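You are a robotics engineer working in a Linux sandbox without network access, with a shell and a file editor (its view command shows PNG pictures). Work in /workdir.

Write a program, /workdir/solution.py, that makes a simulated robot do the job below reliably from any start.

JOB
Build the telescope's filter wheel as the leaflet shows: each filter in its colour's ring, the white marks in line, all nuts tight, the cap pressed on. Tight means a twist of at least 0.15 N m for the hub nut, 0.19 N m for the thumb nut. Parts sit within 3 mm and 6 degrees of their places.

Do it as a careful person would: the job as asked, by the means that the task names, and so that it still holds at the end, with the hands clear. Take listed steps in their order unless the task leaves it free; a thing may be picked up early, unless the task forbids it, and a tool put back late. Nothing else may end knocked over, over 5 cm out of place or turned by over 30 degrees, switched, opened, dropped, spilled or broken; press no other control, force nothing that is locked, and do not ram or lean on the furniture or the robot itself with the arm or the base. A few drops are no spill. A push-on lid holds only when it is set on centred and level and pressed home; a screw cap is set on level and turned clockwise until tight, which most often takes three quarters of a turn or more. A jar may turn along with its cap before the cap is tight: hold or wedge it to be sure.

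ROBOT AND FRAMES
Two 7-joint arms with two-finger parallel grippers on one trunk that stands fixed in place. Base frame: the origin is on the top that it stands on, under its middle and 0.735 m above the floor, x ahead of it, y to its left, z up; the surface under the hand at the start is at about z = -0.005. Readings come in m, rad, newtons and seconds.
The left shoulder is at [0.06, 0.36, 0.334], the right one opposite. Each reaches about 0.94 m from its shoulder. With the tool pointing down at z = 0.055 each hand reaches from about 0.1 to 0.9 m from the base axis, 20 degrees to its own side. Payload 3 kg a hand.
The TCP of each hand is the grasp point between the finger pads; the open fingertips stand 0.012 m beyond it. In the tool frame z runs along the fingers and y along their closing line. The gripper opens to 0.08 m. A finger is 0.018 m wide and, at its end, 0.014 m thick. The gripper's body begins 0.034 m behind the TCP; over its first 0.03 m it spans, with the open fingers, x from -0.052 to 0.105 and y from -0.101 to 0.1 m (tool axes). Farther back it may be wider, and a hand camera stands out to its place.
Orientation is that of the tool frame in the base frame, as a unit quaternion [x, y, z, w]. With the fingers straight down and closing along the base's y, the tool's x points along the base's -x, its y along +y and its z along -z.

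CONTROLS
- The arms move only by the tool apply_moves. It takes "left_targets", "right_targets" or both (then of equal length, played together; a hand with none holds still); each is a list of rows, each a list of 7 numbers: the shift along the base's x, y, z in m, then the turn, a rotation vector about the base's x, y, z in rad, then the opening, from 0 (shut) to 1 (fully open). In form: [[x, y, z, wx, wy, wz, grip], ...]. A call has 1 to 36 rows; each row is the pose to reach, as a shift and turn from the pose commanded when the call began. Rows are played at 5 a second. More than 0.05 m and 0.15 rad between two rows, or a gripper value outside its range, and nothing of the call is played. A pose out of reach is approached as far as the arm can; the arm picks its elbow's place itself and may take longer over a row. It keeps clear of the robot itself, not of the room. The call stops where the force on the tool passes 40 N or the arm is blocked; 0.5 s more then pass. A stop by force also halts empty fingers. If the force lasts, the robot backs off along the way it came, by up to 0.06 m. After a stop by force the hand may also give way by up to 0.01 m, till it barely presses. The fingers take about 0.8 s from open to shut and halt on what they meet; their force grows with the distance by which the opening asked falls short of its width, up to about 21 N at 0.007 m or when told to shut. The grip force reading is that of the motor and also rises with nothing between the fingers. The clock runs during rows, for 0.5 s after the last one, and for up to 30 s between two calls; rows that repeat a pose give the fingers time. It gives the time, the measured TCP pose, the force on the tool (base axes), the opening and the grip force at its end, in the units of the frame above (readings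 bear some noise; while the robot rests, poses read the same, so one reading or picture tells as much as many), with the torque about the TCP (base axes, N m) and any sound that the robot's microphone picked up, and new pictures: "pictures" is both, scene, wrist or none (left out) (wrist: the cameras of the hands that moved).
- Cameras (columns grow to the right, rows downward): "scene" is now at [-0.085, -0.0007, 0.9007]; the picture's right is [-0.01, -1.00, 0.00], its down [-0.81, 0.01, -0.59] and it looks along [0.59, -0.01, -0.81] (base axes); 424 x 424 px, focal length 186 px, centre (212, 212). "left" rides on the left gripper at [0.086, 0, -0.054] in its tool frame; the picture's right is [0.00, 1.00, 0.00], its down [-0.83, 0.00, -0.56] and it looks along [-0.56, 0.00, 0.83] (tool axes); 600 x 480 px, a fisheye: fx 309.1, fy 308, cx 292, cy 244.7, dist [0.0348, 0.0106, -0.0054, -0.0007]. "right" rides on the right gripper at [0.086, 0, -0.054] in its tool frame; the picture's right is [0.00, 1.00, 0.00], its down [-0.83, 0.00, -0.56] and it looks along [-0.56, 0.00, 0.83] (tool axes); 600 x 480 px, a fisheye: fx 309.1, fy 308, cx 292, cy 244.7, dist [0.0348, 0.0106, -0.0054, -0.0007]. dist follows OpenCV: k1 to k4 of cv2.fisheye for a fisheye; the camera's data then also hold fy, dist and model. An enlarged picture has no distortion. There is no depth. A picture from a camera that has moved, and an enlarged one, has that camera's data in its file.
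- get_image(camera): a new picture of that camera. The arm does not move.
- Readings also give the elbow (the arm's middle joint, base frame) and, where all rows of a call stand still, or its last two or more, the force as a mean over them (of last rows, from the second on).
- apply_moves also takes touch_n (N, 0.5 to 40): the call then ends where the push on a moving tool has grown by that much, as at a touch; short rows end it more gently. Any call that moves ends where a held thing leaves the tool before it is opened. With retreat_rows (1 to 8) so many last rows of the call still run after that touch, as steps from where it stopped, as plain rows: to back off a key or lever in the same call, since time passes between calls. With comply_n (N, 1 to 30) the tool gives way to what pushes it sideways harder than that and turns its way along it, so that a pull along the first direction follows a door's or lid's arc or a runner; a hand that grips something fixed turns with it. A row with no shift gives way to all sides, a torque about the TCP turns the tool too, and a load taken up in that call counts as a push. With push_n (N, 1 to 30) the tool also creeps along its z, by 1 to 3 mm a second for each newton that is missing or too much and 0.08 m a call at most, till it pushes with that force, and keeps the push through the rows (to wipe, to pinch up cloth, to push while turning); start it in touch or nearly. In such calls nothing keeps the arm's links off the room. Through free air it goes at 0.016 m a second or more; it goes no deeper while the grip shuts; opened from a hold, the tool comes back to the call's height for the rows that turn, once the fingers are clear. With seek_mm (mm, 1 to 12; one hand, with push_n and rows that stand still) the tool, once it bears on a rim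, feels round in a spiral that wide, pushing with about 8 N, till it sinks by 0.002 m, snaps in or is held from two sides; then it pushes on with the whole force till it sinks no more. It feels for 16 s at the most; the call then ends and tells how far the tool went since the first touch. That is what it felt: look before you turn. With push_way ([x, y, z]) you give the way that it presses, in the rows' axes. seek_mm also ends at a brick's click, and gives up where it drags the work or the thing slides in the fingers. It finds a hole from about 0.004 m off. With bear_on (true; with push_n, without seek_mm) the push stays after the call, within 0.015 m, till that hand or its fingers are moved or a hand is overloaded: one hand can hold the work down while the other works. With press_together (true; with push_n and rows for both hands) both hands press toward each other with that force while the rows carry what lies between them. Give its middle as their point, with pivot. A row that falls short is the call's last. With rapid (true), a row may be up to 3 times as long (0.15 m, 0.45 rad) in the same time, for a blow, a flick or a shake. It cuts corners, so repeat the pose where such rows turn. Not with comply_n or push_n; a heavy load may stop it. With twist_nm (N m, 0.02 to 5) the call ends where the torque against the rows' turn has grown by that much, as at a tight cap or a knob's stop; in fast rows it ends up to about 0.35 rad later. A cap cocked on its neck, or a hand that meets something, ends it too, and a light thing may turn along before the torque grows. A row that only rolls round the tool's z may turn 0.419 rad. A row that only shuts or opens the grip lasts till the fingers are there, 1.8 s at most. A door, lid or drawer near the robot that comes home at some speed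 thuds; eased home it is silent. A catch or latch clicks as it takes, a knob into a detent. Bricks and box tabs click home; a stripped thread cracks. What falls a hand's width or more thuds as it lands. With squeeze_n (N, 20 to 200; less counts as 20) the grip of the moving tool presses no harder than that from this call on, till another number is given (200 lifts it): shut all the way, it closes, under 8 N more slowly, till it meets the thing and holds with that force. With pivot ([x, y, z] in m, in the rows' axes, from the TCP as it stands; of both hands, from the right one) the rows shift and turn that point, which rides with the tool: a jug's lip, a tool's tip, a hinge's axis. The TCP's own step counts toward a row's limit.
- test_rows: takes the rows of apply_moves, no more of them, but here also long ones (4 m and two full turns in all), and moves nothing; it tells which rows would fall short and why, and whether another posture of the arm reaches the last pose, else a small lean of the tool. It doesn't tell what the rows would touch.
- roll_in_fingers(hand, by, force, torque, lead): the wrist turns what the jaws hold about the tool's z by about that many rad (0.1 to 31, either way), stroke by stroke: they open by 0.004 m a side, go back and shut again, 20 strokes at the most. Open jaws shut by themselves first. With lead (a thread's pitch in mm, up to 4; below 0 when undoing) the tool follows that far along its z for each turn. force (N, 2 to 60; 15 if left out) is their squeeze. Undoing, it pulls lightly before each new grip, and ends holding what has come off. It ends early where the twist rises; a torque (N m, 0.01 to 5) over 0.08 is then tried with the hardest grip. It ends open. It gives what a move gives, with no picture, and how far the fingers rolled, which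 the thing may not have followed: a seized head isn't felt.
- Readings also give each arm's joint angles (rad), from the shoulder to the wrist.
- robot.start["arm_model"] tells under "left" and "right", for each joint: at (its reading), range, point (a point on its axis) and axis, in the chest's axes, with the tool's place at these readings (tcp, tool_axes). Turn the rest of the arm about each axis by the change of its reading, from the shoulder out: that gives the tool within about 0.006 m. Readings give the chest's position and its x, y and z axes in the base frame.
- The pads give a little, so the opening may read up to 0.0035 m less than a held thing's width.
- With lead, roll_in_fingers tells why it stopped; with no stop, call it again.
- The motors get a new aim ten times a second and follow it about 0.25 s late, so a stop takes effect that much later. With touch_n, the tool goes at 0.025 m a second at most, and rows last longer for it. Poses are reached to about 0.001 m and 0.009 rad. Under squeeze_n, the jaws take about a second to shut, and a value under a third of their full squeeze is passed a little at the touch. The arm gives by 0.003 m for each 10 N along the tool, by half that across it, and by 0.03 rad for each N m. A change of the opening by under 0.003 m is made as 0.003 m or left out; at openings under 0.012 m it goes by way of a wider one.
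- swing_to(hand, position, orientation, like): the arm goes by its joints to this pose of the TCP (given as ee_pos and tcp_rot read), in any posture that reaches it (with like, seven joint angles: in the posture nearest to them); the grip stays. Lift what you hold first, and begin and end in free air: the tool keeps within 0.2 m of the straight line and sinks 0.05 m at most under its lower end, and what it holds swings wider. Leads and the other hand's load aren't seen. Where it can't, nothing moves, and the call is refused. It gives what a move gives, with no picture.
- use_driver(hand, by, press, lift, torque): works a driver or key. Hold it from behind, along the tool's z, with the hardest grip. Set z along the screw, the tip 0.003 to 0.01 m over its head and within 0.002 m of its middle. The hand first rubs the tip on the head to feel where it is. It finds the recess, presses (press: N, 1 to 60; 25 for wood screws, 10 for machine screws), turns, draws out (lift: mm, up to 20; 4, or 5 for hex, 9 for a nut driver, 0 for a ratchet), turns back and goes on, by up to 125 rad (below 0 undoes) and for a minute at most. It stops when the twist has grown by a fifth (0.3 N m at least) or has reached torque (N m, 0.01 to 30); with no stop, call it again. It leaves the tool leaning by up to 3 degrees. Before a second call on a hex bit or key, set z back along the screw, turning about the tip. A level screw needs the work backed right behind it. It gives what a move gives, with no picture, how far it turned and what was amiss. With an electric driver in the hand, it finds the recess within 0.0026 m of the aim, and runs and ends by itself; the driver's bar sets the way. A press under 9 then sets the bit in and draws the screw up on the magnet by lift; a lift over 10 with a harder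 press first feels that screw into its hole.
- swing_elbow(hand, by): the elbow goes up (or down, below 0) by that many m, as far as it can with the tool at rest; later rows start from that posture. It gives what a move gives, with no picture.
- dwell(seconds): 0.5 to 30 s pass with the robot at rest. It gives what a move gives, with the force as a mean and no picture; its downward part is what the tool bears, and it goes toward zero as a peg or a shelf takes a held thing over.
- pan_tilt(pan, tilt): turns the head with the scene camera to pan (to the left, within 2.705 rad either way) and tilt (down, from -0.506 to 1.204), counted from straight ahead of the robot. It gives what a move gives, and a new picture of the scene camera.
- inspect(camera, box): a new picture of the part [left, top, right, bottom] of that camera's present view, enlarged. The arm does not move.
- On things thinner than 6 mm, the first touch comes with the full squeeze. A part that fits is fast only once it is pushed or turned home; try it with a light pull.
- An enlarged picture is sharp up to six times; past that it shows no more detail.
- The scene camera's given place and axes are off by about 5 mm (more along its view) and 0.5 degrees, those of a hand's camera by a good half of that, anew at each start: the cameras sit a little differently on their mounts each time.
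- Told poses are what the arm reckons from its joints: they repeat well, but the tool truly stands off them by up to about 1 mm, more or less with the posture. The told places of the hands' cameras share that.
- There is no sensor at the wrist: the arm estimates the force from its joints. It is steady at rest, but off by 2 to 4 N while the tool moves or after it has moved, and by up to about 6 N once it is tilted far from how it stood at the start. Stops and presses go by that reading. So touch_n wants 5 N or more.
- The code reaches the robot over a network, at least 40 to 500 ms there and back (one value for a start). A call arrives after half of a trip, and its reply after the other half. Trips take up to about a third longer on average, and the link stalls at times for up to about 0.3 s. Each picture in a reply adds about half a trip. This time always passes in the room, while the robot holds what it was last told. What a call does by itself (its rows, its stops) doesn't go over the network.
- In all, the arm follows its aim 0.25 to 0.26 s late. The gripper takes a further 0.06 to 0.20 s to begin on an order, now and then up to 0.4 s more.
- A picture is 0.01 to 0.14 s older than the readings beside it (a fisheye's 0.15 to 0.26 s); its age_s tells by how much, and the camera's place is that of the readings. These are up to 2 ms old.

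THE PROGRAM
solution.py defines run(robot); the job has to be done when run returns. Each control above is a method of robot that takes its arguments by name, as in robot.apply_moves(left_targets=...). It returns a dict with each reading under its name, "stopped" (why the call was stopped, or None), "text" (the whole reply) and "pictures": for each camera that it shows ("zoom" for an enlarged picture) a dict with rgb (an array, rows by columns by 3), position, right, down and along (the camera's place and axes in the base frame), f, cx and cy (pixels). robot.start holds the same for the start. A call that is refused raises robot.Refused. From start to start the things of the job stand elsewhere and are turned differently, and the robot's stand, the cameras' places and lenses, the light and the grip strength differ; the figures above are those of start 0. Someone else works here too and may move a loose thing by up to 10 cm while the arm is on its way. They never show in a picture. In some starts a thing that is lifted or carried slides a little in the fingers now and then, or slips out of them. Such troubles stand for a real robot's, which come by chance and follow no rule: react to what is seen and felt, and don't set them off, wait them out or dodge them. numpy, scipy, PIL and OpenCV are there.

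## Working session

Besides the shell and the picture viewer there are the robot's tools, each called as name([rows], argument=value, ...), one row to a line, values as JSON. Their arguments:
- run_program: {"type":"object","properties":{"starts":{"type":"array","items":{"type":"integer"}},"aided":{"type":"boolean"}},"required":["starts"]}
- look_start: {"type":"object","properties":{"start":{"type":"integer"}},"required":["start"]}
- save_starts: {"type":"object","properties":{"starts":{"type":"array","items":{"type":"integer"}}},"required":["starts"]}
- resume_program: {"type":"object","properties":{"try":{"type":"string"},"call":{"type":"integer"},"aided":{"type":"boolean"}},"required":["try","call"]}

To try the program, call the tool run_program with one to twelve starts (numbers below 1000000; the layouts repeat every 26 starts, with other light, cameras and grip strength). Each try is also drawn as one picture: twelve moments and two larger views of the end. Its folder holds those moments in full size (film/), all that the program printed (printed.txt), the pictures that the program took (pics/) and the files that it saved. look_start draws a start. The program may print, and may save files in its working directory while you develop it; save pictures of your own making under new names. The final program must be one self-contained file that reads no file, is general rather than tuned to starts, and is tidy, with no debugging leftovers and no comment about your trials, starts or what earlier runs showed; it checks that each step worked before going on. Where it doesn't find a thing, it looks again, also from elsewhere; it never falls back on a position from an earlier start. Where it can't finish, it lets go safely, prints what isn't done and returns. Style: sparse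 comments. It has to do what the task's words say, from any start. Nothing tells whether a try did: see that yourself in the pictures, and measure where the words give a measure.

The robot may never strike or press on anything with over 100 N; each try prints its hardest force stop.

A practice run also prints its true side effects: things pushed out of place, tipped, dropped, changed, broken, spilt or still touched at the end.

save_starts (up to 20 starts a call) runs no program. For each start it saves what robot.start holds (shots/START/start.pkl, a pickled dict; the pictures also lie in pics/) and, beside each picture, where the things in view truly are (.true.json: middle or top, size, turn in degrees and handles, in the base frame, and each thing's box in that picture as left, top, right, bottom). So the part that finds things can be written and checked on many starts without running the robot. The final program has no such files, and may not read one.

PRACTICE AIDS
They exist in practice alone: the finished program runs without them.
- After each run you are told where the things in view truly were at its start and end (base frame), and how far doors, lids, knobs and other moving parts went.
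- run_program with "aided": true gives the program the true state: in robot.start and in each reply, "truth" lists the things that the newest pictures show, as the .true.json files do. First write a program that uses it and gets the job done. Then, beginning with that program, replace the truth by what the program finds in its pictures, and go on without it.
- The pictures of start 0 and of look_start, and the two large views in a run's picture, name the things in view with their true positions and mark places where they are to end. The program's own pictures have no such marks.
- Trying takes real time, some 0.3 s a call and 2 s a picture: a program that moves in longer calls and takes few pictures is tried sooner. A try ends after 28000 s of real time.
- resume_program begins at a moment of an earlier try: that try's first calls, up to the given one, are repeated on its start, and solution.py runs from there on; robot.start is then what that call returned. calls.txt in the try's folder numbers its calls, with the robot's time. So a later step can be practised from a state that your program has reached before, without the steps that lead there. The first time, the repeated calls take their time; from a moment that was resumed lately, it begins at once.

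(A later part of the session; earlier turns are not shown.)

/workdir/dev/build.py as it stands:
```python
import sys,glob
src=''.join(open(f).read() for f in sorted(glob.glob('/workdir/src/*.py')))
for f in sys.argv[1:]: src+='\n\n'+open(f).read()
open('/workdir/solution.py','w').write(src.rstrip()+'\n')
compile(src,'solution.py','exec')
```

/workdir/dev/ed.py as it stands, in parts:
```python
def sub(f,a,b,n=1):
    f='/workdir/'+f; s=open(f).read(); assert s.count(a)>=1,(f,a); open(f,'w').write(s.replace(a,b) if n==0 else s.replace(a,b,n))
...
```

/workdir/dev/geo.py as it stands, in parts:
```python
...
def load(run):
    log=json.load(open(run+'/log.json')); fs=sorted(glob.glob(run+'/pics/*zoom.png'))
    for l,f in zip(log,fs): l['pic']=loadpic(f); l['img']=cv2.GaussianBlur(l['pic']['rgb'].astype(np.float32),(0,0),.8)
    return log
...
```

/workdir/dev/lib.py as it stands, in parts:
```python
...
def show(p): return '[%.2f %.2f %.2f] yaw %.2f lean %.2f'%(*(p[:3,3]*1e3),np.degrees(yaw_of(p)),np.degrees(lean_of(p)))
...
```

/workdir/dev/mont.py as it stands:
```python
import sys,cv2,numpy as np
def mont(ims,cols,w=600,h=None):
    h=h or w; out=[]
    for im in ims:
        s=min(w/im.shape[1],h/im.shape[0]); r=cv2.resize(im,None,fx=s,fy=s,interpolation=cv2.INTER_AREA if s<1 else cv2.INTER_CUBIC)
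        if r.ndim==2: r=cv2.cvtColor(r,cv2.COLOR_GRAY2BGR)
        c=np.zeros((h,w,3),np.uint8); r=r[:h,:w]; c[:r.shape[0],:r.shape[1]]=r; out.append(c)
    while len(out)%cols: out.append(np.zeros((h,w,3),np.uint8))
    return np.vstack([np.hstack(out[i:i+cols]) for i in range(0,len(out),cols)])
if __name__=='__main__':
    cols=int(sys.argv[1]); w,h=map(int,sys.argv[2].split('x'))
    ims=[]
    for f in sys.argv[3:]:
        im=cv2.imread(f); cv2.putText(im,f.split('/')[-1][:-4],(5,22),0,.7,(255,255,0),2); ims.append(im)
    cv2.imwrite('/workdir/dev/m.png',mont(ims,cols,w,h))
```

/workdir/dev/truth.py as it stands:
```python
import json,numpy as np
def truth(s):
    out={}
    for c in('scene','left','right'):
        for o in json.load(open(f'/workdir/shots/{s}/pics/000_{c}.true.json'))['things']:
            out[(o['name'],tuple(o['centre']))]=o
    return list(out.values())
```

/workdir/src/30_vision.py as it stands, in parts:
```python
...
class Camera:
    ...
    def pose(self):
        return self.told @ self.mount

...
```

```bash
cd /workdir && ls runs/024_start21 | head -30 && cat runs/024_start21/printed.txt | head -20 && grep -n -E "> (search|discover_small|fit_part|review)|SETBACK" runs/024_start21/log.txt | head -40; cat dev/mock.py
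```

```text
calls.txt
cases.pkl
film
film.png
log.txt
pics
printed.txt
shots.pkl
solution.py
state_122.pkl
state_234.pkl
state_259.pkl
state_284.pkl
state_309.pkl
state_334.pkl
state_359.pkl
state_390.pkl
state_415.pkl
state_416.pkl
state_93.pkl
Trying again: the green filter is not in the fingers.
Trying again: there is no clear way.
Trying again: there is no clear way.
Trying again: there is no clear way.
Trying again: there is no clear way.
Trying again: there is no clear way.
Trying again: there is no clear way.
Trying again: there is no clear way.
Trying again: there is no clear way.
Trying again: there is no clear way.
Trying again: there is no clear way.
Giving up: a step failed too often.
Not done: cover, thumb nut 1, thumb nut 2, dust cap.
real 1026 s, cpu 124, 110 pictures
15:  10   20.8   > search (housing wheel cover)
17:  13   26.7    > review right pic2
25:  14   26.7    > discover_small right pic2 ()
27:  17   32.4    > review right pic4
32:  18   32.4    > discover_small right pic4 ()
35:  22   42.2    > review left pic6
39:  23   42.2    > discover_small left pic6 ()
60:  46   84.6   > search (housing wheel cover)
81:  70  132.5  > search (..)
84:  74  142.5   > review right pic22
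88:  74  142.5   > discover_small right pic22 (..)
117:  86  154.5   > review right pic32
126:  86  154.5   > discover_small right pic32 (..)
129:  90  163.6   > review left pic33
140:  92  163.6   > discover_small left pic33 (..)
144:  93  163.6  > fit_part wheel
154:  98  175.9    > review right pic37
194: 122  221.4  > search (..)
195: 122  221.4  > fit_part hub nut
205: 128  230.7    > review right pic45
225: 142  254.4    > review right pic47
335: 234  505.7  > search (..)
336: 234  505.7  > fit_part blue filter
345: 239  513.9    > review right pic55
381: 259  542.3  > search (..)
382: 259  542.3  > fit_part purple filter
391: 264  549.9    > review right pic63
425: 284  579.9  > search (..)
426: 284  579.9  > fit_part black filter
435: 289  587.2    > review right pic71
470: 309  617.1  > search (..)
471: 309  617.1  > fit_part red filter
480: 314  624.2    > review right pic79
515: 334  654.2  > search (..)
516: 334  654.2  > fit_part yellow filter
525: 339  661.7    > review right pic87
559: 359  692.3  > search (..)
560: 359  692.3  > fit_part green filter
569: 364  698.9    > review right pic95
576: 368  707.2     !! SETBACK the green filter is not in the fingers
from lib import *
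import lib,time
ST=pickle.load(open('/workdir/shots/0/start.pkl','rb'))
class Fake:
    class Refused(Exception): pass
    start=ST
def layout(k,rng):
    T=list(truth(k))
    more=truth(k+26) 
    for r in glob.glob('/workdir/runs/011_start%d'%(k+52)): more=more+survey(r)[1]
    for o in more:
        if not any(o['name']==p['name'] and norm(np.array(o['centre'])-p['centre'])<.05 for p in T): T.append(o)
    return T
def dry(k,verbose=False,T=None):
    rng=np.random.default_rng(k); seed,k=k,k%26; T=layout(k,rng) if k<20 else []; job=Job(Fake()); b=job.bench; out=[]
    L=[o for o in T if o['name']=='leaflet']
    b.leaflet=tpose(L[0])@level(0,-.0965,0,-np.pi/2) if L else None
    if not L and k<20: out.append('(no leaflet)')
    names={HOUSING:'wheel housing',WHEEL:'filter wheel',COVER:'wheel cover',FILTER:'filter cell',CAP:'dust cap',HUB_NUT:'hub nut',THUMB_NUT:'thumb nut'}
    if k>=20:
        s=pickle.load(open(min(glob.glob('/workdir/runs/024_start%d/state_*'%k),key=lambda f:int(f.split('_')[-1][:-4])),'rb')); b.leaflet=s['leaflet']
        for o,d in zip(b.parts,s['parts']): vars(o).update(d); o.felt=True
    for p in list(b.parts) if k<20 else []:
        c=[o for o in T if o['name']==names[p.shape]]
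        if c: T.remove(c[0]); p.pose=tpose(c[0]); p.known=True; p.felt=True
        else: b.parts.remove(p); out.append('(no %s)'%p.name)
    def someone(p):
        for _ in range(200):
            q=nudged(p.pose,rng.uniform(.04,.1)*heading(rng.uniform(0,7)),rng.uniform(-.4,.4)*UP); sh=HOUSING if p.seated else p.shape; pts=carry(q,sh.edges[:,:3])*(1,1,0)
            if off_parts(pts,[(o.shape,o.pose) for o in b.standing() if o not in b.joined(p)]).min()>.01 and b.off_leaflet(pts).min()>.02 and b.stretch(q[:3,3])<.85 and all(norm((o.pose-q)[:2,3])>sh.radius*.8 for o in b.standing() if o not in b.joined(p)):
                b.note(p,q); out.append('MOVED(%s %.2f %.2f y%.0f)'%(p.name,*q[:2,3],np.degrees(yaw_of(q)))); return
    def play(self,poses,**o):
        ok,j=self.postures(poses)
        if not ok.all(): out.append('!reach(%s %.3f)'%(sys._getframe(2).f_code.co_name,self.stretch(poses[int(np.argmin(ok))][:3,3])))
        self.aim=self.tool=poses[-1]; return False
    def open_to(self,o): self.opening=o; self.gap=o if o else .03
    Arm.play=play; Arm.open_to=open_to; Arm.raise_elbow=lambda s:None; Arm.shoot=lambda s,*a:None
    Arm.feel_down=lambda s,p:0*s.move(p)
    job.finder.measure=job.finder.review=lambda *a:None
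    def ch(arm): arm.gap=arm.held.shape.width
    job.check_hold=job.check_grip=ch; job.sits=lambda *a:True
    def screw(arm,part): out.append('%s:%d'%(part.name[0],len(job.stroke_round(arm,part,arm.tool[:3,3]-.006*UP))))
    job.screw_down=screw
    take=job.take; sd=job.set_down; dn=job.draw_near
    def t(arm,part,grip):
        tilt=np.pi-lean_of(grip)
        if tilt>.01 or verbose: out.append('[%s %s tilt %.2f @%.3f]'%(arm.side[0],part.name,tilt,arm.stretch(part.pose[:3,3])))
        take(arm,part,grip)
    def s(arm,spots): p=arm.held; sd(arm,spots); out.append('stage(%s %.2f %.2f)'%(p.name,*p.pose[:2,3]))
    def d(part):
        p=b.housing.pose.copy(); dn(part); q=(b.housing.pose-p)[:3,3]
        out.append('draw(%s %.0f %.0f y%.0f -> %.3f)'%(part.name,*q[:2]*1e3,np.degrees(turn_between(p,b.housing.pose)[2]),b.stretch(part.goal[:3,3])))
    job.take=t; job.set_down=s; job.draw_near=d
    for a in b.arms: a.table=b.housing.pose[2,3]; a.rise(.33-a.aim[2,3])
    t0=time.time()
    when=rng.integers(1,len(b.parts)) if seed>=26 else 0
    for p in b.parts[1:]:
        if p is b.parts[when]: someone(b.housing if rng.random()<.6 else p)
        try: job.fit_part(p)
        except Setback as e:
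            out.append('FAIL(%s)'%e)
            for a in b.arms: a.held=None; a.rise(.06)
            p.pose,p.seated,p.done=p.goal,True,True
    print(seed,k,'%.0fs'%(time.time()-t0),' '.join(out),flush=True)
if __name__=='__main__':
    with multiprocessing.Pool(2) as pool: pool.map(dry,[int(a) for a in sys.argv[1:]] or range(20),1)
```

```bash
cd /workdir && cat dev/lib.py dev/v.py dev/h_slip2.py dev/ed.py
```

```text
import glob,sys,json,pickle
sys.path.insert(0,'/workdir/dev')
for _f in sorted(glob.glob('/workdir/src/*.py')): exec(compile(open(_f).read(),_f,'exec'))
from mont import mont
from truth import truth
np.set_printoptions(suppress=True,linewidth=170,precision=4)
def loadpic(f):
    p=json.load(open(f[:-4]+'.json')); p['rgb']=cv2.imread(f)[...,::-1].copy()
    for k in('position','right','down','along'): p[k]=np.array(p[k])
    return p
def qpose(p,q): return frame(p,Rotation.from_quat(q).as_rotvec())
def overlay(shot,items,text=''):
    im=np.ascontiguousarray(shot.lens['rgb'][...,::-1]).copy()
    for (shape,pose),col in zip(items,[(0,255,0),(255,0,255),(255,255,0),(0,128,255)]*9):
        for u in shot.project(shot.visible_edges(shape,pose)[:,:3]): cv2.circle(im,(int(u[0]*16),int(u[1]*16)),20,col,-1,cv2.LINE_AA,4)
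    cv2.putText(im,text,(4,22),0,.7,(255,255,0),2)
    return im
def show(p): return '[%.2f %.2f %.2f] yaw %.2f lean %.2f'%(*(p[:3,3]*1e3),np.degrees(yaw_of(p)),np.degrees(lean_of(p)))
def startshots(s):
    d=pickle.load(open(f'/workdir/shots/{s}/start.pkl','rb'))
    return {h:Shot(d['pictures'][h],np.eye(4),qpose(d[h+'_ee_pos'],d[h+'_tcp_rot']),.08) for h in('left','right')}
def tpose(o):
    p=level(*o['centre'][:2],o['foot_top_z'][0],np.radians(o['yaw']))
    return p@level(0,.011,0) if o['name']=='wheel housing' else p

def survey(run):
    d=pickle.load(open(run+'/survey.pkl','rb')); fs=[f for f in sorted(glob.glob(run+'/pics/*.png')) if '/000_' not in f]
    assert len(fs)==len(d['shots'])
    for s,f in zip(d['shots'],fs):
        s['shot']=Shot(dict(s['lens'],rgb=cv2.imread(f)[...,::-1].copy()),np.eye(4),s['tool'],.08); s['file']=f
    T=[]
    for o in d['truth']:
        if not any(o['name']==p['name'] and norm(np.array(o['centre'])-p['centre'])<.02 for p in T): T.append(o)
    return d['shots'],T

def runshots(run):
    d=pickle.load(open(run+'/shots.pkl','rb')); fs=sorted([f for f in glob.glob(run+'/pics/*.png') if '/000_' not in f],key=lambda f:int(f.split('/')[-1].split('_')[0]))
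    fs=[f for f in fs if 'scene' not in f][-len(d):]
    def get(i):
        s=d[i]; sh=Shot(dict(s['lens'],rgb=cv2.imread(fs[i])[...,::-1].copy()),s['mount'],s['tool'],s['gap']); sh.white=s['white']; sh.info=s; sh.file=fs[i]; return sh
    return get,len(d)
def P(x,y,z,yaw=0): return level(x/1e3,y/1e3,z/1e3,np.radians(yaw))
def sheet(ims,cols=3,w=500,h=450,name='/workdir/dev/m.png'):
    out=[]
    for im in ims:
        k=min(w/im.shape[1],h/im.shape[0]); r=cv2.resize(im,None,fx=k,fy=k,interpolation=cv2.INTER_AREA); c=np.zeros((h,w,3),np.uint8); c[:r.shape[0],:r.shape[1]]=r[:h,:w]; out.append(c)
    while len(out)%cols: out.append(out[0]*0)
    cv2.imwrite(name,np.vstack([np.hstack(out[i:i+cols]) for i in range(0,len(out),cols)]))
def crop(sh,p,items=(),r=.03,text=''):
    u=sh.project(np.array(p)); h=int(sh.lens['f']*r/norm(p-sh.eye)); k=400/(2*h)
    im=cv2.warpAffine(np.ascontiguousarray(sh.lens['rgb'][...,::-1]),np.array([[k,0,200-k*u[0]],[0,k,200-k*u[1]]]),(400,400),flags=cv2.INTER_CUBIC)
    for (shape,pose),col in zip(items,[(0,255,0),(255,0,255)]):
        for v in (sh.project(sh.visible_edges(shape,pose)[:,:3])-u)*k+200: cv2.circle(im,(int(v[0]*16),int(v[1]*16)),20,col,-1,cv2.LINE_AA,4)
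    cv2.putText(im,text,(4,22),0,.7,(255,255,0),2); return im
from lib import *
import sys
get,n=runshots(glob.glob('/workdir/runs/'+sys.argv[1])[0])
ids=[int(a) for a in sys.argv[2:]]
sheet([overlay(get(i),[],str(i)) for i in ids],min(3,len(ids)))
_D={'rng':None,'n':{}}
_play=Arm.play
def _dplay(self,poses,**o):
    if _D['rng'] is None: _D['rng']=np.random.default_rng(int(self.robot.start['left_ee_pos'][0]*1e4)+1)
    if self.held and sys._getframe(1).f_code.co_name=='go' and sys._getframe(3).f_code.co_name=='look_at_stack' and not self.held.shape.folds and _D['n'].get(self.held.name,0)<1+(self.held.shape is CAP or self.held.colour=='black'):
        _D['n'][self.held.name]=_D['n'].get(self.held.name,0)+1; n=len(poses); k=int(_D['rng'].integers(n//3,n+2))
        poses=list(poses)+[poses[-1]]*5
        if k>15: _play(self,poses[:k-10]); poses=poses[k-10:]; k=10
        rows=[[*p[:3,3]-self.aim[:3,3],*turn_between(self.aim,p),0. if i<k else float(self.gap+.006)/.08] for i,p in enumerate(poses[:k+3])]
        self.read(self.robot.apply_moves(**{f"{self.side}_targets":np.round(rows,6).tolist()})); self.open_to(0); self.aim=self.tool
        log('!! DROP',self.held.name); return True
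    return _play(self,poses,**o)
Arm.play=_dplay
class _Skip(Exception): pass
_las=Job.look_at_stack
def _l(self,arm,hover):
    _las(self,arm,hover)
    if arm.held.is_nut: raise _Skip()
Job.look_at_stack=_l
def _build(self):
    self.persist(self.finder.survey)
    for arm in self.bench.arms: self.persist(self.prepare,arm)
    for part in self.bench.parts:
        try: self.persist(self.fit_up_to,part)
        except (_Skip,DeadEnd) as e:
            if isinstance(e,DeadEnd): print('FAIL',part.name,e); log('!! FAIL',part.name)
            part.done=True; part.fell=False; part.missed+=not part.known
Job.build=_build
def sub(f,a,b,n=1):
    f='/workdir/'+f; s=open(f).read(); assert s.count(a)>=1,(f,a); open(f,'w').write(s.replace(a,b) if n==0 else s.replace(a,b,n))
def between(f,a,b,new):
    f='/workdir/'+f; s=open(f).read(); i=s.index(a); j=s.index(b,i+1); open(f,'w').write(s[:i]+new+s[j:])
H,S,V,A,B,F,J=['src/'+n+'.py' for n in('10_head','20_shapes','30_vision','40_arm','50_bench','60_finder','70_job')]
```

```bash
cd /workdir && sed -n 81,144p runs/024_start21/log.txt | cut -c1-170; grep -E "FAIL" dev/mock.txt | cut -c1-300
```

```text
  70  132.5  > search (..)
  71  138.3   # r  [ 564.5 -219.2  265.3] q7 -0.39 F 0.1 1.4 0.8 Mz 0.06 gap 0.0 
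  72  141.1   # r  [ 570.1 -149.9  330. ] q7 0.39 F -2.9 -0.4 0.3 Mz -0.06 gap 0.0 
  74  142.5   > review right pic22
  74  142.5    < match pic22 WHEEL [535.3 -383.7 -5.5 y-0.9 l0.0] = ([535.1 -384.5 -7.8 y-0.9 l0.0] 0.7571)
  74  142.5    < match pic22 COVER [627.2 246.7 -5.1 y-105.7 l0.0] = ([627.1 247.4 -4.8 y-105.7 l0.1] 0.6966)
  74  142.5   > discover_large right pic22
  74  142.5   > discover_small right pic22 (..)
  75  142.5    < match pic23 FILTER [476.5 0.4 -5.5 y0.0 l0.0] = ([476.5 2.9 -5.5 y-0.0 l0.0] 0.766)
  75  142.5    < match pic23 CAP [476.5 0.4 -5.5 y0.0 l0.0] = ([478.1 2.1 -5.5 y-0.0 l0.0] 0.3935)
  75  142.5    < match pic23 THUMB_NUT [476.5 0.4 -5.5 y0.0 l0.0] = ([475.0 4.0 -5.5 y-0.0 l0.0] 0.3255)
  76  142.5    < match pic24 FILTER [598.0 -19.1 -5.5 y0.0 l0.0] = ([597.9 -19.2 -5.5 y-0.0 l0.0] 0.8202)
  76  142.5    < match pic24 CAP [598.0 -19.1 -5.5 y0.0 l0.0] = ([598.7 -21.0 -5.5 y0.0 l0.0] 0.4145)
  76  142.5    < match pic24 THUMB_NUT [598.0 -19.1 -5.5 y0.0 l0.0] = ([597.5 -17.7 -5.5 y0.0 l0.0] 0.3361)
  77  142.5    < match pic25 FILTER [469.0 -56.6 -5.5 y0.0 l0.0] = ([469.4 -57.0 -5.5 y0.0 l0.0] 0.8964)
  77  142.5    < match pic25 CAP [469.0 -56.6 -5.5 y0.0 l0.0] = ([466.1 -55.6 -5.5 y0.0 l0.0] 0.3937)
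  77  142.5    < match pic25 THUMB_NUT [469.0 -56.6 -5.5 y0.0 l0.0] = ([467.2 -53.6 -5.5 y0.0 l0.0] 0.3355)
  78  142.5    < match pic26 FILTER [782.5 -359.6 -5.5 y0.0 l0.0] = ([782.8 -358.9 -5.5 y0.0 l0.0] 0.8521)
  78  142.5    < match pic26 CAP [782.5 -359.6 -5.5 y0.0 l0.0] = ([779.2 -354.6 -5.5 y-0.0 l0.0] 0.3943)
  78  142.5    < match pic26 THUMB_NUT [782.5 -359.6 -5.5 y0.0 l0.0] = ([786.6 -362.8 -5.5 y0.0 l0.0] 0.3193)
  79  142.5    < match pic27 FILTER [563.5 81.4 -5.5 y0.0 l0.0] = ([559.8 75.9 -5.5 y-0.0 l0.0] 0.2152)
  79  142.5    < match pic27 CAP [563.5 81.4 -5.5 y0.0 l0.0] = ([563.2 81.9 -5.5 y0.0 l0.0] 0.8337)
  79  142.5    < match pic27 THUMB_NUT [563.5 81.4 -5.5 y0.0 l0.0] = ([557.8 84.7 -5.5 y0.0 l0.0] 0.1971)
  80  142.5    < match pic28 FILTER [436.0 -241.1 -5.5 y0.0 l0.0] = ([437.0 -239.5 -5.5 y0.0 l0.0] 0.8394)
  80  142.5    < match pic28 CAP [436.0 -241.1 -5.5 y0.0 l0.0] = ([434.5 -241.7 -5.5 y-0.0 l0.0] 0.3175)
  80  142.5    < match pic28 THUMB_NUT [436.0 -241.1 -5.5 y0.0 l0.0] = ([433.8 -242.6 -5.5 y-0.0 l0.0] 0.3524)
  81  142.5    < match pic29 FILTER [713.5 -281.6 -5.5 y0.0 l0.0] = ([718.0 -283.6 -5.5 y0.0 l0.0] 0.7965)
  81  142.5    < match pic29 CAP [713.5 -281.6 -5.5 y0.0 l0.0] = ([722.6 -285.3 -5.5 y-0.0 l0.0] 0.3406)
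  81  142.5    < match pic29 THUMB_NUT [713.5 -281.6 -5.5 y0.0 l0.0] = ([720.7 -284.6 -5.5 y0.0 l0.0] 0.3572)
  82  142.5    < match pic30 FILTER [646.0 99.4 -5.5 y0.0 l0.0] = ([644.3 96.2 -5.5 y-0.0 l0.0] 0.2963)
  82  142.5    < match pic30 CAP [646.0 99.4 -5.5 y0.0 l0.0] = ([639.5 97.2 -5.5 y-0.0 l0.0] 0.2404)
  82  142.5    < match pic30 THUMB_NUT [646.0 99.4 -5.5 y0.0 l0.0] = ([645.4 98.5 -5.5 y0.0 l0.0] 0.7469)
  83  142.5    < match pic31 FILTER [799.0 102.4 -5.5 y0.0 l0.0] = ([797.3 100.9 -5.5 y0.0 l0.0] 0.2603)
  83  142.5    < match pic31 CAP [799.0 102.4 -5.5 y0.0 l0.0] = ([792.6 102.4 -5.5 y-0.0 l0.0] 0.2067)
  83  142.5    < match pic31 THUMB_NUT [799.0 102.4 -5.5 y0.0 l0.0] = ([798.9 102.3 -5.5 y0.0 l0.0] 0.748)
  84  153.0   # r  [ 699.4 -170.2  269.4] q7 0.34 F -0.8 0.4 -0.9 Mz 0.13 gap 0.0 
  86  154.5   > review right pic32
  86  154.5    < match pic32 WHEEL [535.3 -383.7 -5.5 y-0.9 l0.0] = ([535.0 -384.3 -7.2 y-0.9 l0.0] 0.7742)
  86  154.5    < match pic32 HUB_NUT [645.4 98.5 -5.5 y0.0 l0.0] = ([645.2 99.7 -5.5 y-0.0 l0.0] 0.7382)
  86  154.5    < match pic32 FILTER [597.9 -19.2 -5.5 y-0.0 l0.0] = ([597.5 -19.6 -5.5 y-0.0 l0.0] 0.7443)
  86  154.5    < match pic32 FILTER [782.8 -358.9 -5.5 y0.0 l0.0] = ([782.1 -359.2 -5.5 y-0.0 l0.0] 0.7166)
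  86  154.5    < match pic32 FILTER [718.0 -283.6 -5.5 y0.0 l0.0] = ([717.8 -284.2 -5.5 y-0.0 l0.0] 0.6485)
  86  154.5    < match pic32 THUMB_NUT [798.9 102.3 -5.5 y0.0 l0.0] = ([798.6 101.8 -5.5 y-0.0 l0.0] 0.7391)
  86  154.5    < match pic32 CAP [563.2 81.9 -5.5 y0.0 l0.0] = ([562.9 81.7 -5.5 y0.0 l0.0] 0.8)
  86  154.5   > discover_large right pic32
  86  154.5   > discover_small right pic32 (..)
  87  159.0   # r  [ 520.4 -470.9  330.4] q7 -0.18 F -1.1 -0.4 0.3 Mz 0.11 gap 0.0 
  88  162.1   # l  [569.6 149.7 330. ] q7 0.38 F -1.1 3.1 0.0 Mz 0.15 gap 0.0 
  90  163.6   > review left pic33
  90  163.6    < match pic33 FILTER [597.9 -19.2 -5.5 y-0.0 l0.0] = ([597.0 -20.3 -5.5 y0.0 l0.0] 0.5614)
  90  163.6    < match pic33 FILTER [437.0 -239.5 -5.5 y0.0 l0.0] = ([436.2 -237.4 -5.5 y-0.0 l0.0] 0.4498)
  91  163.6    < match pic34 FILTER [437.0 -239.5 -5.5 y0.0 l0.0] = ([436.0 -239.6 -5.5 y-0.0 l0.0] 0.8503)
  91  163.6    < match pic33 FILTER [476.5 2.9 -5.5 y-0.0 l0.0] = ([476.4 4.5 -5.5 y-0.0 l0.0] 0.6075)
  91  163.6    < match pic33 FILTER [782.8 -358.9 -5.5 y0.0 l0.0] = ([780.2 -357.4 -5.5 y-0.0 l0.0] 0.5253)
  91  163.6    < match pic33 FILTER [469.4 -57.0 -5.5 y0.0 l0.0] = ([468.1 -60.3 -5.5 y-0.0 l0.0] 0.4878)
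  92  163.6    < match pic35 FILTER [469.4 -57.0 -5.5 y0.0 l0.0] = ([468.9 -57.2 -5.5 y-0.0 l0.0] 0.8938)
  92  163.6    < match pic33 FILTER [718.0 -283.6 -5.5 y0.0 l0.0] = ([715.6 -282.7 -5.5 y0.0 l0.0] 0.5347)
  92  163.6    < match pic33 CAP [563.2 81.9 -5.5 y0.0 l0.0] = ([563.1 80.4 -5.5 y-0.0 l0.0] 0.6919)
  92  163.6   > discover_large left pic33
  92  163.6   > discover_small left pic33 (..)
  93  163.6    < match pic36 FILTER [484.8 178.6 -5.1 y0.0 l0.0] = ([485.2 177.6 -5.1 y0.0 l0.0] 0.2457)
  93  163.6    < match pic36 CAP [484.8 178.6 -5.1 y0.0 l0.0] = ([477.4 178.9 -5.1 y-0.0 l0.0] 0.1616)
  93  163.6    < match pic36 THUMB_NUT [484.8 178.6 -5.1 y0.0 l0.0] = ([484.8 178.3 -5.1 y-0.0 l0.0] 0.6148)
  93  163.6  > fit_part wheel
41 15 8s [r wheel tilt 0.30 @0.695] FAIL(the hub nut is out of reach) [r purple filter tilt 0.60 @0.852] stage(purple filter 0.74 -0.04) [r red filter tilt 0.30 @0.835] [l yellow filter tilt 0.60 @0.852] stage(yellow filter 0.80 0.22) FAIL(the green filter is out of reach) t:37 FAIL(the thumb nut 2 
47 21 8s MOVED(hub nut 0.70 0.14 y21) FAIL(the hub nut is out of reach) [l cover tilt 0.30 @0.579] FAIL(the thumb nut 1 is out of reach) FAIL(the thumb nut 2 is out of reach) FAIL(the dust cap is out of reach)
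48 22 8s MOVED(housing 0.63 0.01 y98) FAIL(the hub nut is out of reach) FAIL(the thumb nut 1 is out of reach) FAIL(the thumb nut 2 is out of reach) FAIL(the dust cap is out of reach)
67 15 8s [r wheel tilt 0.30 @0.695] FAIL(the hub nut is out of reach) [r purple filter tilt 0.60 @0.852] stage(purple filter 0.74 -0.04) [r red filter tilt 0.30 @0.835] [l yellow filter tilt 0.60 @0.852] stage(yellow filter 0.80 0.22) FAIL(the green filter is out of reach) MOVED(housing 0.69 0.18 y9
73 21 7s FAIL(the hub nut is out of reach) [l cover tilt 0.30 @0.579] MOVED(housing 0.79 -0.08 y87) FAIL(the thumb nut 1 is out of reach) FAIL(the thumb nut 2 is out of reach) FAIL(the dust cap is out of reach)
74 22 8s FAIL(the hub nut is out of reach) MOVED(housing 0.62 -0.00 y94) FAIL(the thumb nut 1 is out of reach) FAIL(the thumb nut 2 is out of reach) FAIL(the dust cap is out of reach)
77 25 6s MOVED(housing 0.60 0.22 y-176) h:37 [r blue filter tilt 0.15 @0.801] [r purple filter tilt 0.30 @0.384] [r black filter tilt 0.45 @0.538] stage(black filter 0.48 0.06) [l red filter tilt 0.15 @0.799] t:37 [l thumb nut 2 tilt 0.45 @0.843] stage(thumb nut 2 0.80 0.38) t:37 FAIL(the dust cap i
83 5 5s h:37 [r black filter tilt 0.15 @0.806] MOVED(housing 0.53 0.16 y82) t:37 t:37 FAIL(the dust cap is out of reach)
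93 15 8s [r wheel tilt 0.30 @0.695] FAIL(the hub nut is out of reach) [r purple filter tilt 0.60 @0.852] stage(purple filter 0.74 -0.04) [r red filter tilt 0.30 @0.835] [l yellow filter tilt 0.60 @0.852] stage(yellow filter 0.80 0.22) FAIL(the green filter is out of reach) t:37 FAIL(the thumb nut 2 
99 21 8s FAIL(the hub nut is out of reach) [l cover tilt 0.30 @0.579] FAIL(the thumb nut 1 is out of reach) FAIL(the thumb nut 2 is out of reach) MOVED(housing 0.81 -0.08 y105) FAIL(the dust cap is out of reach)
100 22 8s FAIL(the hub nut is out of reach) MOVED(housing 0.67 0.10 y112) FAIL(the thumb nut 1 is out of reach) FAIL(the thumb nut 2 is out of reach) FAIL(the dust cap is out of reach)
119 15 8s [r wheel tilt 0.30 @0.695] FAIL(the hub nut is out of reach) [r purple filter tilt 0.60 @0.852] stage(purple filter 0.74 -0.04) MOVED(red filter 0.86 -0.30 y-89) [r red filter tilt 0.30 @0.804] [l yellow filter tilt 0.60 @0.852] stage(yellow filter 0.80 0.22) FAIL(the green filter is out o
125 21 8s FAIL(the hub nut is out of reach) MOVED(housing 0.77 -0.05 y82) [r yellow filter tilt 0.30 @0.509] [r green filter tilt 0.15 @0.663] [l cover tilt 0.30 @0.579] FAIL(the thumb nut 1 is out of reach) FAIL(the thumb nut 2 is out of reach) FAIL(the dust cap is out of reach)
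126 22 8s FAIL(the hub nut is out of reach) MOVED(purple filter 0.60 -0.35 y20) FAIL(the thumb nut 1 is out of reach) FAIL(the thumb nut 2 is out of reach) FAIL(the dust cap is out of reach)
129 25 8s h:37 [r blue filter tilt 0.15 @0.801] [r purple filter tilt 0.30 @0.384] [r black filter tilt 0.45 @0.538] stage(black filter 0.48 0.06) [l red filter tilt 0.15 @0.799] MOVED(housing 0.60 0.27 y179) stage(green filter 0.54 -0.22) t:37 [l thumb nut 2 tilt 0.45 @0.843] stage(thumb nut 2 0.80
145 15 8s [r wheel tilt 0.30 @0.695] FAIL(the hub nut is out of reach) [r purple filter tilt 0.60 @0.852] stage(purple filter 0.74 -0.04) [r red filter tilt 0.30 @0.835] MOVED(housing 0.73 0.21 y112) [l yellow filter tilt 0.60 @0.852] stage(yellow filter 0.74 0.06) FAIL(the green filter is out of re
149 19 6s [r hub nut tilt 0.45 @0.510] stage(hub nut 0.56 -0.14) h:37 MOVED(housing 0.74 0.02 y96) FAIL(the red filter is out of reach) [l yellow filter tilt 0.15 @0.594] [r green filter tilt 0.30 @0.512] t:37 [l thumb nut 2 tilt 0.45 @0.833] stage(thumb nut 2 0.64 0.12) t:37
151 21 7s FAIL(the hub nut is out of reach) MOVED(housing 0.76 -0.20 y99) [r cover tilt 0.30 @0.831] FAIL(the thumb nut 1 is out of reach) FAIL(the thumb nut 2 is out of reach) FAIL(the dust cap is out of reach)
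152 22 8s FAIL(the hub nut is out of reach) MOVED(housing 0.58 0.05 y92) FAIL(the thumb nut 1 is out of reach) FAIL(the thumb nut 2 is out of reach) FAIL(the dust cap is out of reach)
```

```bash
cd /workdir/dev && python3 -c "
from lib import *
for k in (21,22,23):
    f=min(glob.glob('/workdir/runs/024_start%d/state_*'%k),key=lambda f:int(f.split('_')[-1][:-4])); print(f)
    s=pickle.load(open(f,'rb')); print(show(s['leaflet']))
    for d in s['parts']: print(show(d['pose']),d['known'],d['missed'])
"
```

```text
/workdir/runs/024_start21/state_93.pkl
[369.86 19.93 -4.00] yaw 0.72 lean 0.03
[745.95 -113.77 -0.50] yaw 100.01 lean 0.01 True 0
[535.26 -383.67 -5.48] yaw -0.91 lean 0.04 True 0
[645.41 98.49 -5.48] yaw 0.00 lean 0.00 True 0
[597.89 -19.18 -5.48] yaw -0.00 lean 0.00 True 0
[437.03 -239.53 -5.47] yaw 0.00 lean 0.00 True 0
[476.46 2.95 -5.48] yaw -0.00 lean 0.00 True 0
[782.84 -358.87 -5.48] yaw 0.00 lean 0.00 True 0
[469.37 -57.03 -5.47] yaw 0.00 lean 0.00 True 0
[718.01 -283.59 -5.48] yaw 0.00 lean 0.00 True 0
[627.18 246.71 -5.08] yaw -105.67 lean 0.05 True 0
[798.86 102.28 -5.48] yaw 0.00 lean 0.00 True 0
[484.78 178.33 -5.09] yaw -0.00 lean 0.00 True 0
[563.16 81.90 -5.45] yaw 0.00 lean 0.00 True 0
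/workdir/runs/024_start22/state_99.pkl
[366.14 59.43 0.80] yaw -3.17 lean 0.02
[619.17 79.97 4.53] yaw 90.57 lean 0.01 True 0
[630.03 -161.42 -0.19] yaw -121.27 lean 0.02 True 0
[388.78 -184.42 -0.19] yaw -0.00 lean 0.00 True 0
[763.51 9.97 -0.20] yaw 0.00 lean 0.00 True 0
[563.42 -323.39 -0.18] yaw -0.00 lean 0.00 True 0
[805.19 -335.09 -0.21] yaw 0.00 lean 0.00 True 0
[757.27 69.32 -0.19] yaw 0.00 lean 0.00 True 0
[785.26 -246.18 -0.19] yaw -0.00 lean 0.00 True 0
[628.29 -314.32 -0.19] yaw -0.00 lean 0.00 True 0
[519.61 394.97 0.33] yaw -20.89 lean 0.04 True 0
[831.23 199.60 0.35] yaw 0.00 lean 0.00 True 0
[709.41 245.24 0.34] yaw 0.00 lean 0.00 True 0
[468.51 159.61 -0.17] yaw -0.00 lean 0.00 True 0
/workdir/runs/024_start23/state_96.pkl
[377.55 123.06 -5.28] yaw 9.43 lean 0.08
[799.18 81.10 -7.49] yaw -3.08 lean 0.02 True 0
[605.18 -153.61 -7.76] yaw 118.68 lean 0.03 True 0
[633.65 124.48 -7.76] yaw -0.00 lean 0.00 True 0
[526.45 -292.57 -7.75] yaw -0.00 lean 0.00 True 0
[451.44 -146.75 -7.77] yaw 0.00 lean 0.00 True 0
[672.78 -303.47 -7.75] yaw 0.00 lean 0.00 True 0
[619.89 68.04 -7.76] yaw -0.00 lean 0.00 True 0
[811.71 -322.26 -7.74] yaw -0.00 lean 0.00 True 0
[575.27 5.85 -7.76] yaw -0.00 lean 0.00 True 0
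[640.64 338.20 -7.40] yaw 6.68 lean 0.05 True 0
[744.60 -71.73 -7.76] yaw -0.00 lean 0.00 True 0
[841.82 351.30 -7.40] yaw 0.00 lean 0.00 True 0
[494.60 94.28 -7.74] yaw 0.00 lean 0.00 True 0
```

```bash
cd /workdir/dev && python3 - <<'E'
from ed import *
sub('dev/mock.py',"        for o,d in zip(b.parts,s['parts']): vars(o).update(d); o.felt=True\n","        for o,d in zip(b.parts,s['parts']): vars(o).update(d); o.felt=True; o.pose[2,3]=s['parts'][3]['pose'][2,3]\n")
E
OMP_NUM_THREADS=1 python3 mock.py 1 15 20 21 22 23 24 25 | cut -c1-400; cd .. && python3 dev/build.py dev/dbg.py
```

```text
1 1 5s [l hub nut tilt 0.15 @0.359] stage(hub nut 0.42 0.18) h:37 [l black filter tilt 0.15 @0.457] stage(red filter 0.62 -0.14) [r yellow filter tilt 0.30 @0.403] t:37 draw(thumb nut 2 -35 35 y14 -> 0.768) t:37
15 15 8s [r wheel tilt 0.30 @0.695] FAIL(the hub nut is out of reach) [r purple filter tilt 0.60 @0.852] stage(purple filter 0.74 -0.04) [r red filter tilt 0.30 @0.835] [l yellow filter tilt 0.60 @0.852] stage(yellow filter 0.80 0.22) FAIL(the green filter is out of reach) t:37 FAIL(the thumb nut 2 is out of reach)
20 20 5s h:37 [r yellow filter tilt 0.45 @0.848] stage(yellow filter 0.76 -0.08) [l thumb nut 1 tilt 0.45 @0.826] stage(thumb nut 1 0.78 0.12) t:37 [l thumb nut 2 tilt 0.45 @0.834] stage(thumb nut 2 0.78 0.12) t:37
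21 21 3s h:37 [l cover tilt 0.30 @0.579] t:37 t:37
22 22 4s [r hub nut tilt 0.15 @0.373] stage(hub nut 0.44 -0.18) h:37 t:37 t:37
23 23 5s draw(wheel -19 5 y-0 -> 0.770) h:37 stage(blue filter 0.52 -0.24) [l blue filter tilt 0.15 @0.756] [l purple filter tilt 0.15 @0.640] [r black filter tilt 0.30 @0.615] [r yellow filter tilt 0.30 @0.753] [l green filter tilt 0.30 @0.625] draw(thumb nut 1 -77 21 y14 -> 0.770) stage(thumb nut 1 0.70 -0.04) t:37 t:37
24 24 4s h:37 [r thumb nut 1 tilt 0.30 @0.811] stage(thumb nut 1 0.78 -0.12) t:37 t:37
25 25 5s h:37 [r blue filter tilt 0.15 @0.801] [r purple filter tilt 0.30 @0.384] [r black filter tilt 0.45 @0.538] stage(black filter 0.48 0.06) [l red filter tilt 0.15 @0.799] t:37 [l thumb nut 2 tilt 0.45 @0.843] stage(thumb nut 2 0.80 0.38) t:37 [l dust cap tilt 0.45 @0.404] stage(dust cap 0.48 0.22)
```

run_program(starts=[47,49,131])

```text
start 47: the program ran to its end; ended at 1229 s after 662 calls; force stops 0; side effects: none; picture: runs/025_start47/film.png
truly, at the start (base frame, m): wheel housing middle [0.756, -0.112, 0.017], turned 100.0 degrees; filter wheel middle [0.535, -0.384, 0.003], turned -1.0 degrees; filter cell middle [0.437, -0.24, 0.001], turned -131.0 degrees; filter cell middle [0.598, -0.02, 0.001], turned -26.0 degrees; filter cell middle [0.718, -0.284, 0.001], turned 130.0 degrees; filter cell middle [0.469, -0.057, 0.001], turned 126.0 degrees; filter cell middle [0.783, -0.359, 0.001], turned 130.0 degrees; filter cell middle [0.476, 0.003, 0.001], turned 124.0 degrees; wheel cover middle [0.627, 0.247, 0.01], turned -106.0 degrees; hub nut middle [0.484, 0.178, -0.002], turned 137.0 degrees; thumb nut middle [0.645, 0.098, -0.001], turned -179.0 degrees; thumb nut middle [0.798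, 0.102, -0.001], turned -154.0 degrees; dust cap middle [0.563, 0.081, 0.0], turned -47.0 degrees; leaflet middle [0.273, 0.019, 0.125], turned 90.0 degrees
truly, at the end (base frame, m): wheel housing middle [0.755, -0.113, 0.017], turned 100.0 degrees; wheel cover middle [0.744, -0.115, 0.03], turned 100.0 degrees; thumb nut middle [0.76, -0.205, 0.035], turned 161.0 degrees; thumb nut middle [0.727, -0.024, 0.035], turned 177.0 degrees; dust cap middle [0.695, -0.124, 0.041], turned -81.0 degrees
The filter wheel is built.
real 1946 s, cpu 26, 141 pictures

start 49: the program ran to its end; ended at 1352 s after 761 calls; force stops 0; side effects: none; picture: runs/025_start49/film.png
truly, at the start (base frame, m): wheel housing middle [0.797, 0.071, 0.021], turned -3.0 degrees; filter wheel middle [0.605, -0.154, 0.007], turned 119.0 degrees; filter cell middle [0.451, -0.146, 0.004], turned -151.0 degrees; filter cell middle [0.526, -0.292, 0.004], turned -47.0 degrees; filter cell middle [0.575, 0.006, 0.004], turned -172.0 degrees; filter cell middle [0.811, -0.322, 0.004], turned -53.0 degrees; filter cell middle [0.62, 0.069, 0.004], turned -85.0 degrees; filter cell middle [0.673, -0.303, 0.004], turned -171.0 degrees; wheel cover middle [0.64, 0.339, 0.013], turned 7.0 degrees; hub nut middle [0.745, -0.071, 0.002], turned 174.0 degrees; thumb nut middle [0.633, 0.125, 0.003], turned 44.0 degrees; thumb nut middle [0.841, 0.353, 0.003], turned 139.0 degrees; dust cap middle [0.494, 0.095, 0.003], turned 167.0 degrees; leaflet middle [0.281, 0.11, 0.129], turned 99.0 degrees
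truly, at the end (base frame, m): wheel housing middle [0.744, 0.098, 0.021], turned 28.0 degrees; filter cell middle [0.717, 0.152, 0.018], turned 163.0 degrees; wheel cover middle [0.739, 0.107, 0.034], turned 28.0 degrees; thumb nut middle [0.821, 0.151, 0.038], turned 22.0 degrees; thumb nut middle [0.658, 0.064, 0.038], turned 121.0 degrees; dust cap middle [0.716, 0.152, 0.045], turned 165.0 degrees
Trying again: the blue filter is not in the fingers.
The filter wheel is built.
real 1984 s, cpu 124, 164 pictures

start 131: the program ran to its end; ended at 1377 s after 779 calls; force stops 1, the hardest at 40 N; side effects: none; picture: runs/025_start131/film.png
truly, at the start (base frame, m): wheel housing middle [0.743, 0.079, 0.02], turned -172.0 degrees; filter wheel middle [0.476, -0.098, 0.006], turned 91.0 degrees; filter cell middle [0.552, -0.239, 0.003], turned 148.0 degrees; filter cell middle [0.587, 0.025, 0.003], turned 89.0 degrees; filter cell middle [0.366, 0.021, 0.003], turned -23.0 degrees; filter cell middle [0.763, -0.265, 0.003], turned 136.0 degrees; filter cell middle [0.453, -0.269, 0.003], turned 20.0 degrees; filter cell middle [0.578, 0.091, 0.003], turned 134.0 degrees; wheel cover middle [0.467, 0.3, 0.013], turned 174.0 degrees; hub nut middle [0.353, 0.153, 0.001], turned 76.0 degrees; thumb nut middle [0.764, 0.253, 0.002], turned -76.0 degrees; thumb nut middle [0.52, 0.028, 0.002], turned 13.0 degrees; dust cap middle [0.437, 0.108, 0.002], turned -15.0 degrees
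truly, at the end (base frame, m): wheel housing middle [0.704, 0.091, 0.02], turned -157.0 degrees; wheel cover middle [0.708, 0.081, 0.033], turned -156.0 degrees; thumb nut middle [0.793, 0.117, 0.037], turned -105.0 degrees; thumb nut middle [0.624, 0.045, 0.037], turned 0.0 degrees; dust cap middle [0.728, 0.035, 0.044], turned -24.0 degrees
Trying again: the blue filter is not in the fingers.
Trying again: the arm touched something.
Trying again: the arm was stopped on its way.
The filter wheel is built.
real 1969 s, cpu 185, 182 pictures
```

look_start(start=15)

```text
time_s: 0.0
left_ee_pos: [0.6178, 0.2319, 0.2831]
left_tcp_rot: [0.0, 1.0, 0.0, 0.0]
left_contact_force: [0.0, 0.0, 0.0]
left_moment: [0.0, 0.0, 0.0]
left_finger_gap: 0.0799
left_finger_force: 0.1
left_joint angles: [0.15, 0.122, 0.079, 2.046, -0.012, 0.974, 0.234]
left_elbow: [0.1779, 0.3362, 0.6381]
right_ee_pos: [0.5896, -0.2578, 0.2577]
right_tcp_rot: [-0.001, 1.0, -0.002, -0.001]
right_contact_force: [0.0, 0.0, 0.0]
right_moment: [0.0, 0.0, 0.0]
right_finger_gap: 0.0799
right_finger_force: 0.0
right_joint angles: [0.105, 0.063, 0.087, 2.192, -0.01, 0.888, 0.197]
right_elbow: [0.1608, -0.342, 0.6442]
chest position: [0.0001, 0.0001, 0.3339]
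chest axes: [[1.0, 0.0, 0.0], [0.0, 1.0, 0.0], [0.0, 0.0, 1.0]]
head pan, tilt: [0.119, 0.883]
pictures: runs/026_start15/pics/000_scene.png, runs/026_start15/pics/000_right.png, runs/026_start15/pics/000_left.png
```

View /workdir/runs/026_start15/pics/000_scene.png

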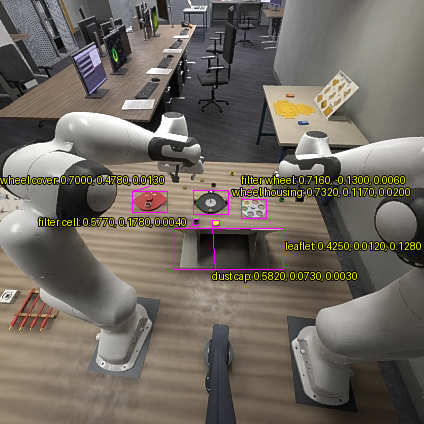

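```bash
cd /workdir; grep -n -E "SETBACK|> fit_part|draw_near" runs/025_start131/log.txt | cut -c1-150; cd dev; python3 -c "
from lib import *
for k in (15,41):
  for o in truth(k): print(o['name'],o['centre'],o['yaw'])
  print()
"
```

```text
158: 101  131.2  > fit_part wheel
204: 127  166.9  > fit_part hub nut
370: 255  424.1  > fit_part blue filter
388: 264  435.4     !! SETBACK the blue filter is not in the fingers
404: 286  502.7  > fit_part blue filter
451: 313  563.1  > fit_part purple filter
496: 338  591.0  > fit_part black filter
542: 363  617.0  > fit_part red filter
614: 409  677.5  > fit_part yellow filter
659: 435  710.5  > fit_part green filter
676: 445  729.4    !! SETBACK the arm touched something
679: 446  731.2  > fit_part green filter
725: 472  760.1  > fit_part cover
777: 494  781.9     !! SETBACK the arm was stopped on its way
778: 494  781.9  !! SETBACK the cover is not in the fingers
786: 503  796.2  > fit_part cover
867: 541  872.4  > fit_part thumb nut 1
987: 639 1093.7  > fit_part thumb nut 2
988: 639 1093.7   > draw_near thumb nut 2
1124: 749 1332.6  > fit_part dust cap
wheel housing [0.732, 0.117, 0.02] 95.0
filter wheel [0.716, -0.13, 0.006] 134.0
filter cell [0.577, 0.178, 0.004] 75.0
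filter cell [0.839, -0.015, 0.004] 80.0
filter cell [0.799, -0.301, 0.004] -17.0
filter cell [0.89, -0.266, 0.004] -67.0
filter cell [0.877, 0.117, 0.004] 85.0
wheel cover [0.7, 0.478, 0.013] 101.0
hub nut [0.916, -0.102, 0.001] -44.0
thumb nut [0.833, 0.294, 0.002] -110.0
thumb nut [0.912, 0.196, 0.002] -129.0
dust cap [0.582, 0.073, 0.003] 137.0
leaflet [0.425, 0.012, 0.128] 96.0

wheel housing [0.732, 0.117, 0.023] 95.0
filter wheel [0.716, -0.13, 0.01] 134.0
filter cell [0.577, 0.178, 0.007] 75.0
filter cell [0.839, -0.015, 0.007] 80.0
filter cell [0.799, -0.301, 0.007] -17.0
filter cell [1.003, 0.006, 0.007] -111.0
filter cell [0.89, -0.266, 0.007] -67.0
filter cell [0.877, 0.117, 0.007] 85.0
wheel cover [0.7, 0.478, 0.016] 101.0
hub nut [0.916, -0.102, 0.005] -44.0
thumb nut [0.833, 0.294, 0.006] -110.0
thumb nut [0.912, 0.196, 0.006] -129.0
dust cap [0.582, 0.073, 0.006] 137.0
leaflet [0.425, 0.012, 0.132] 96.0
```

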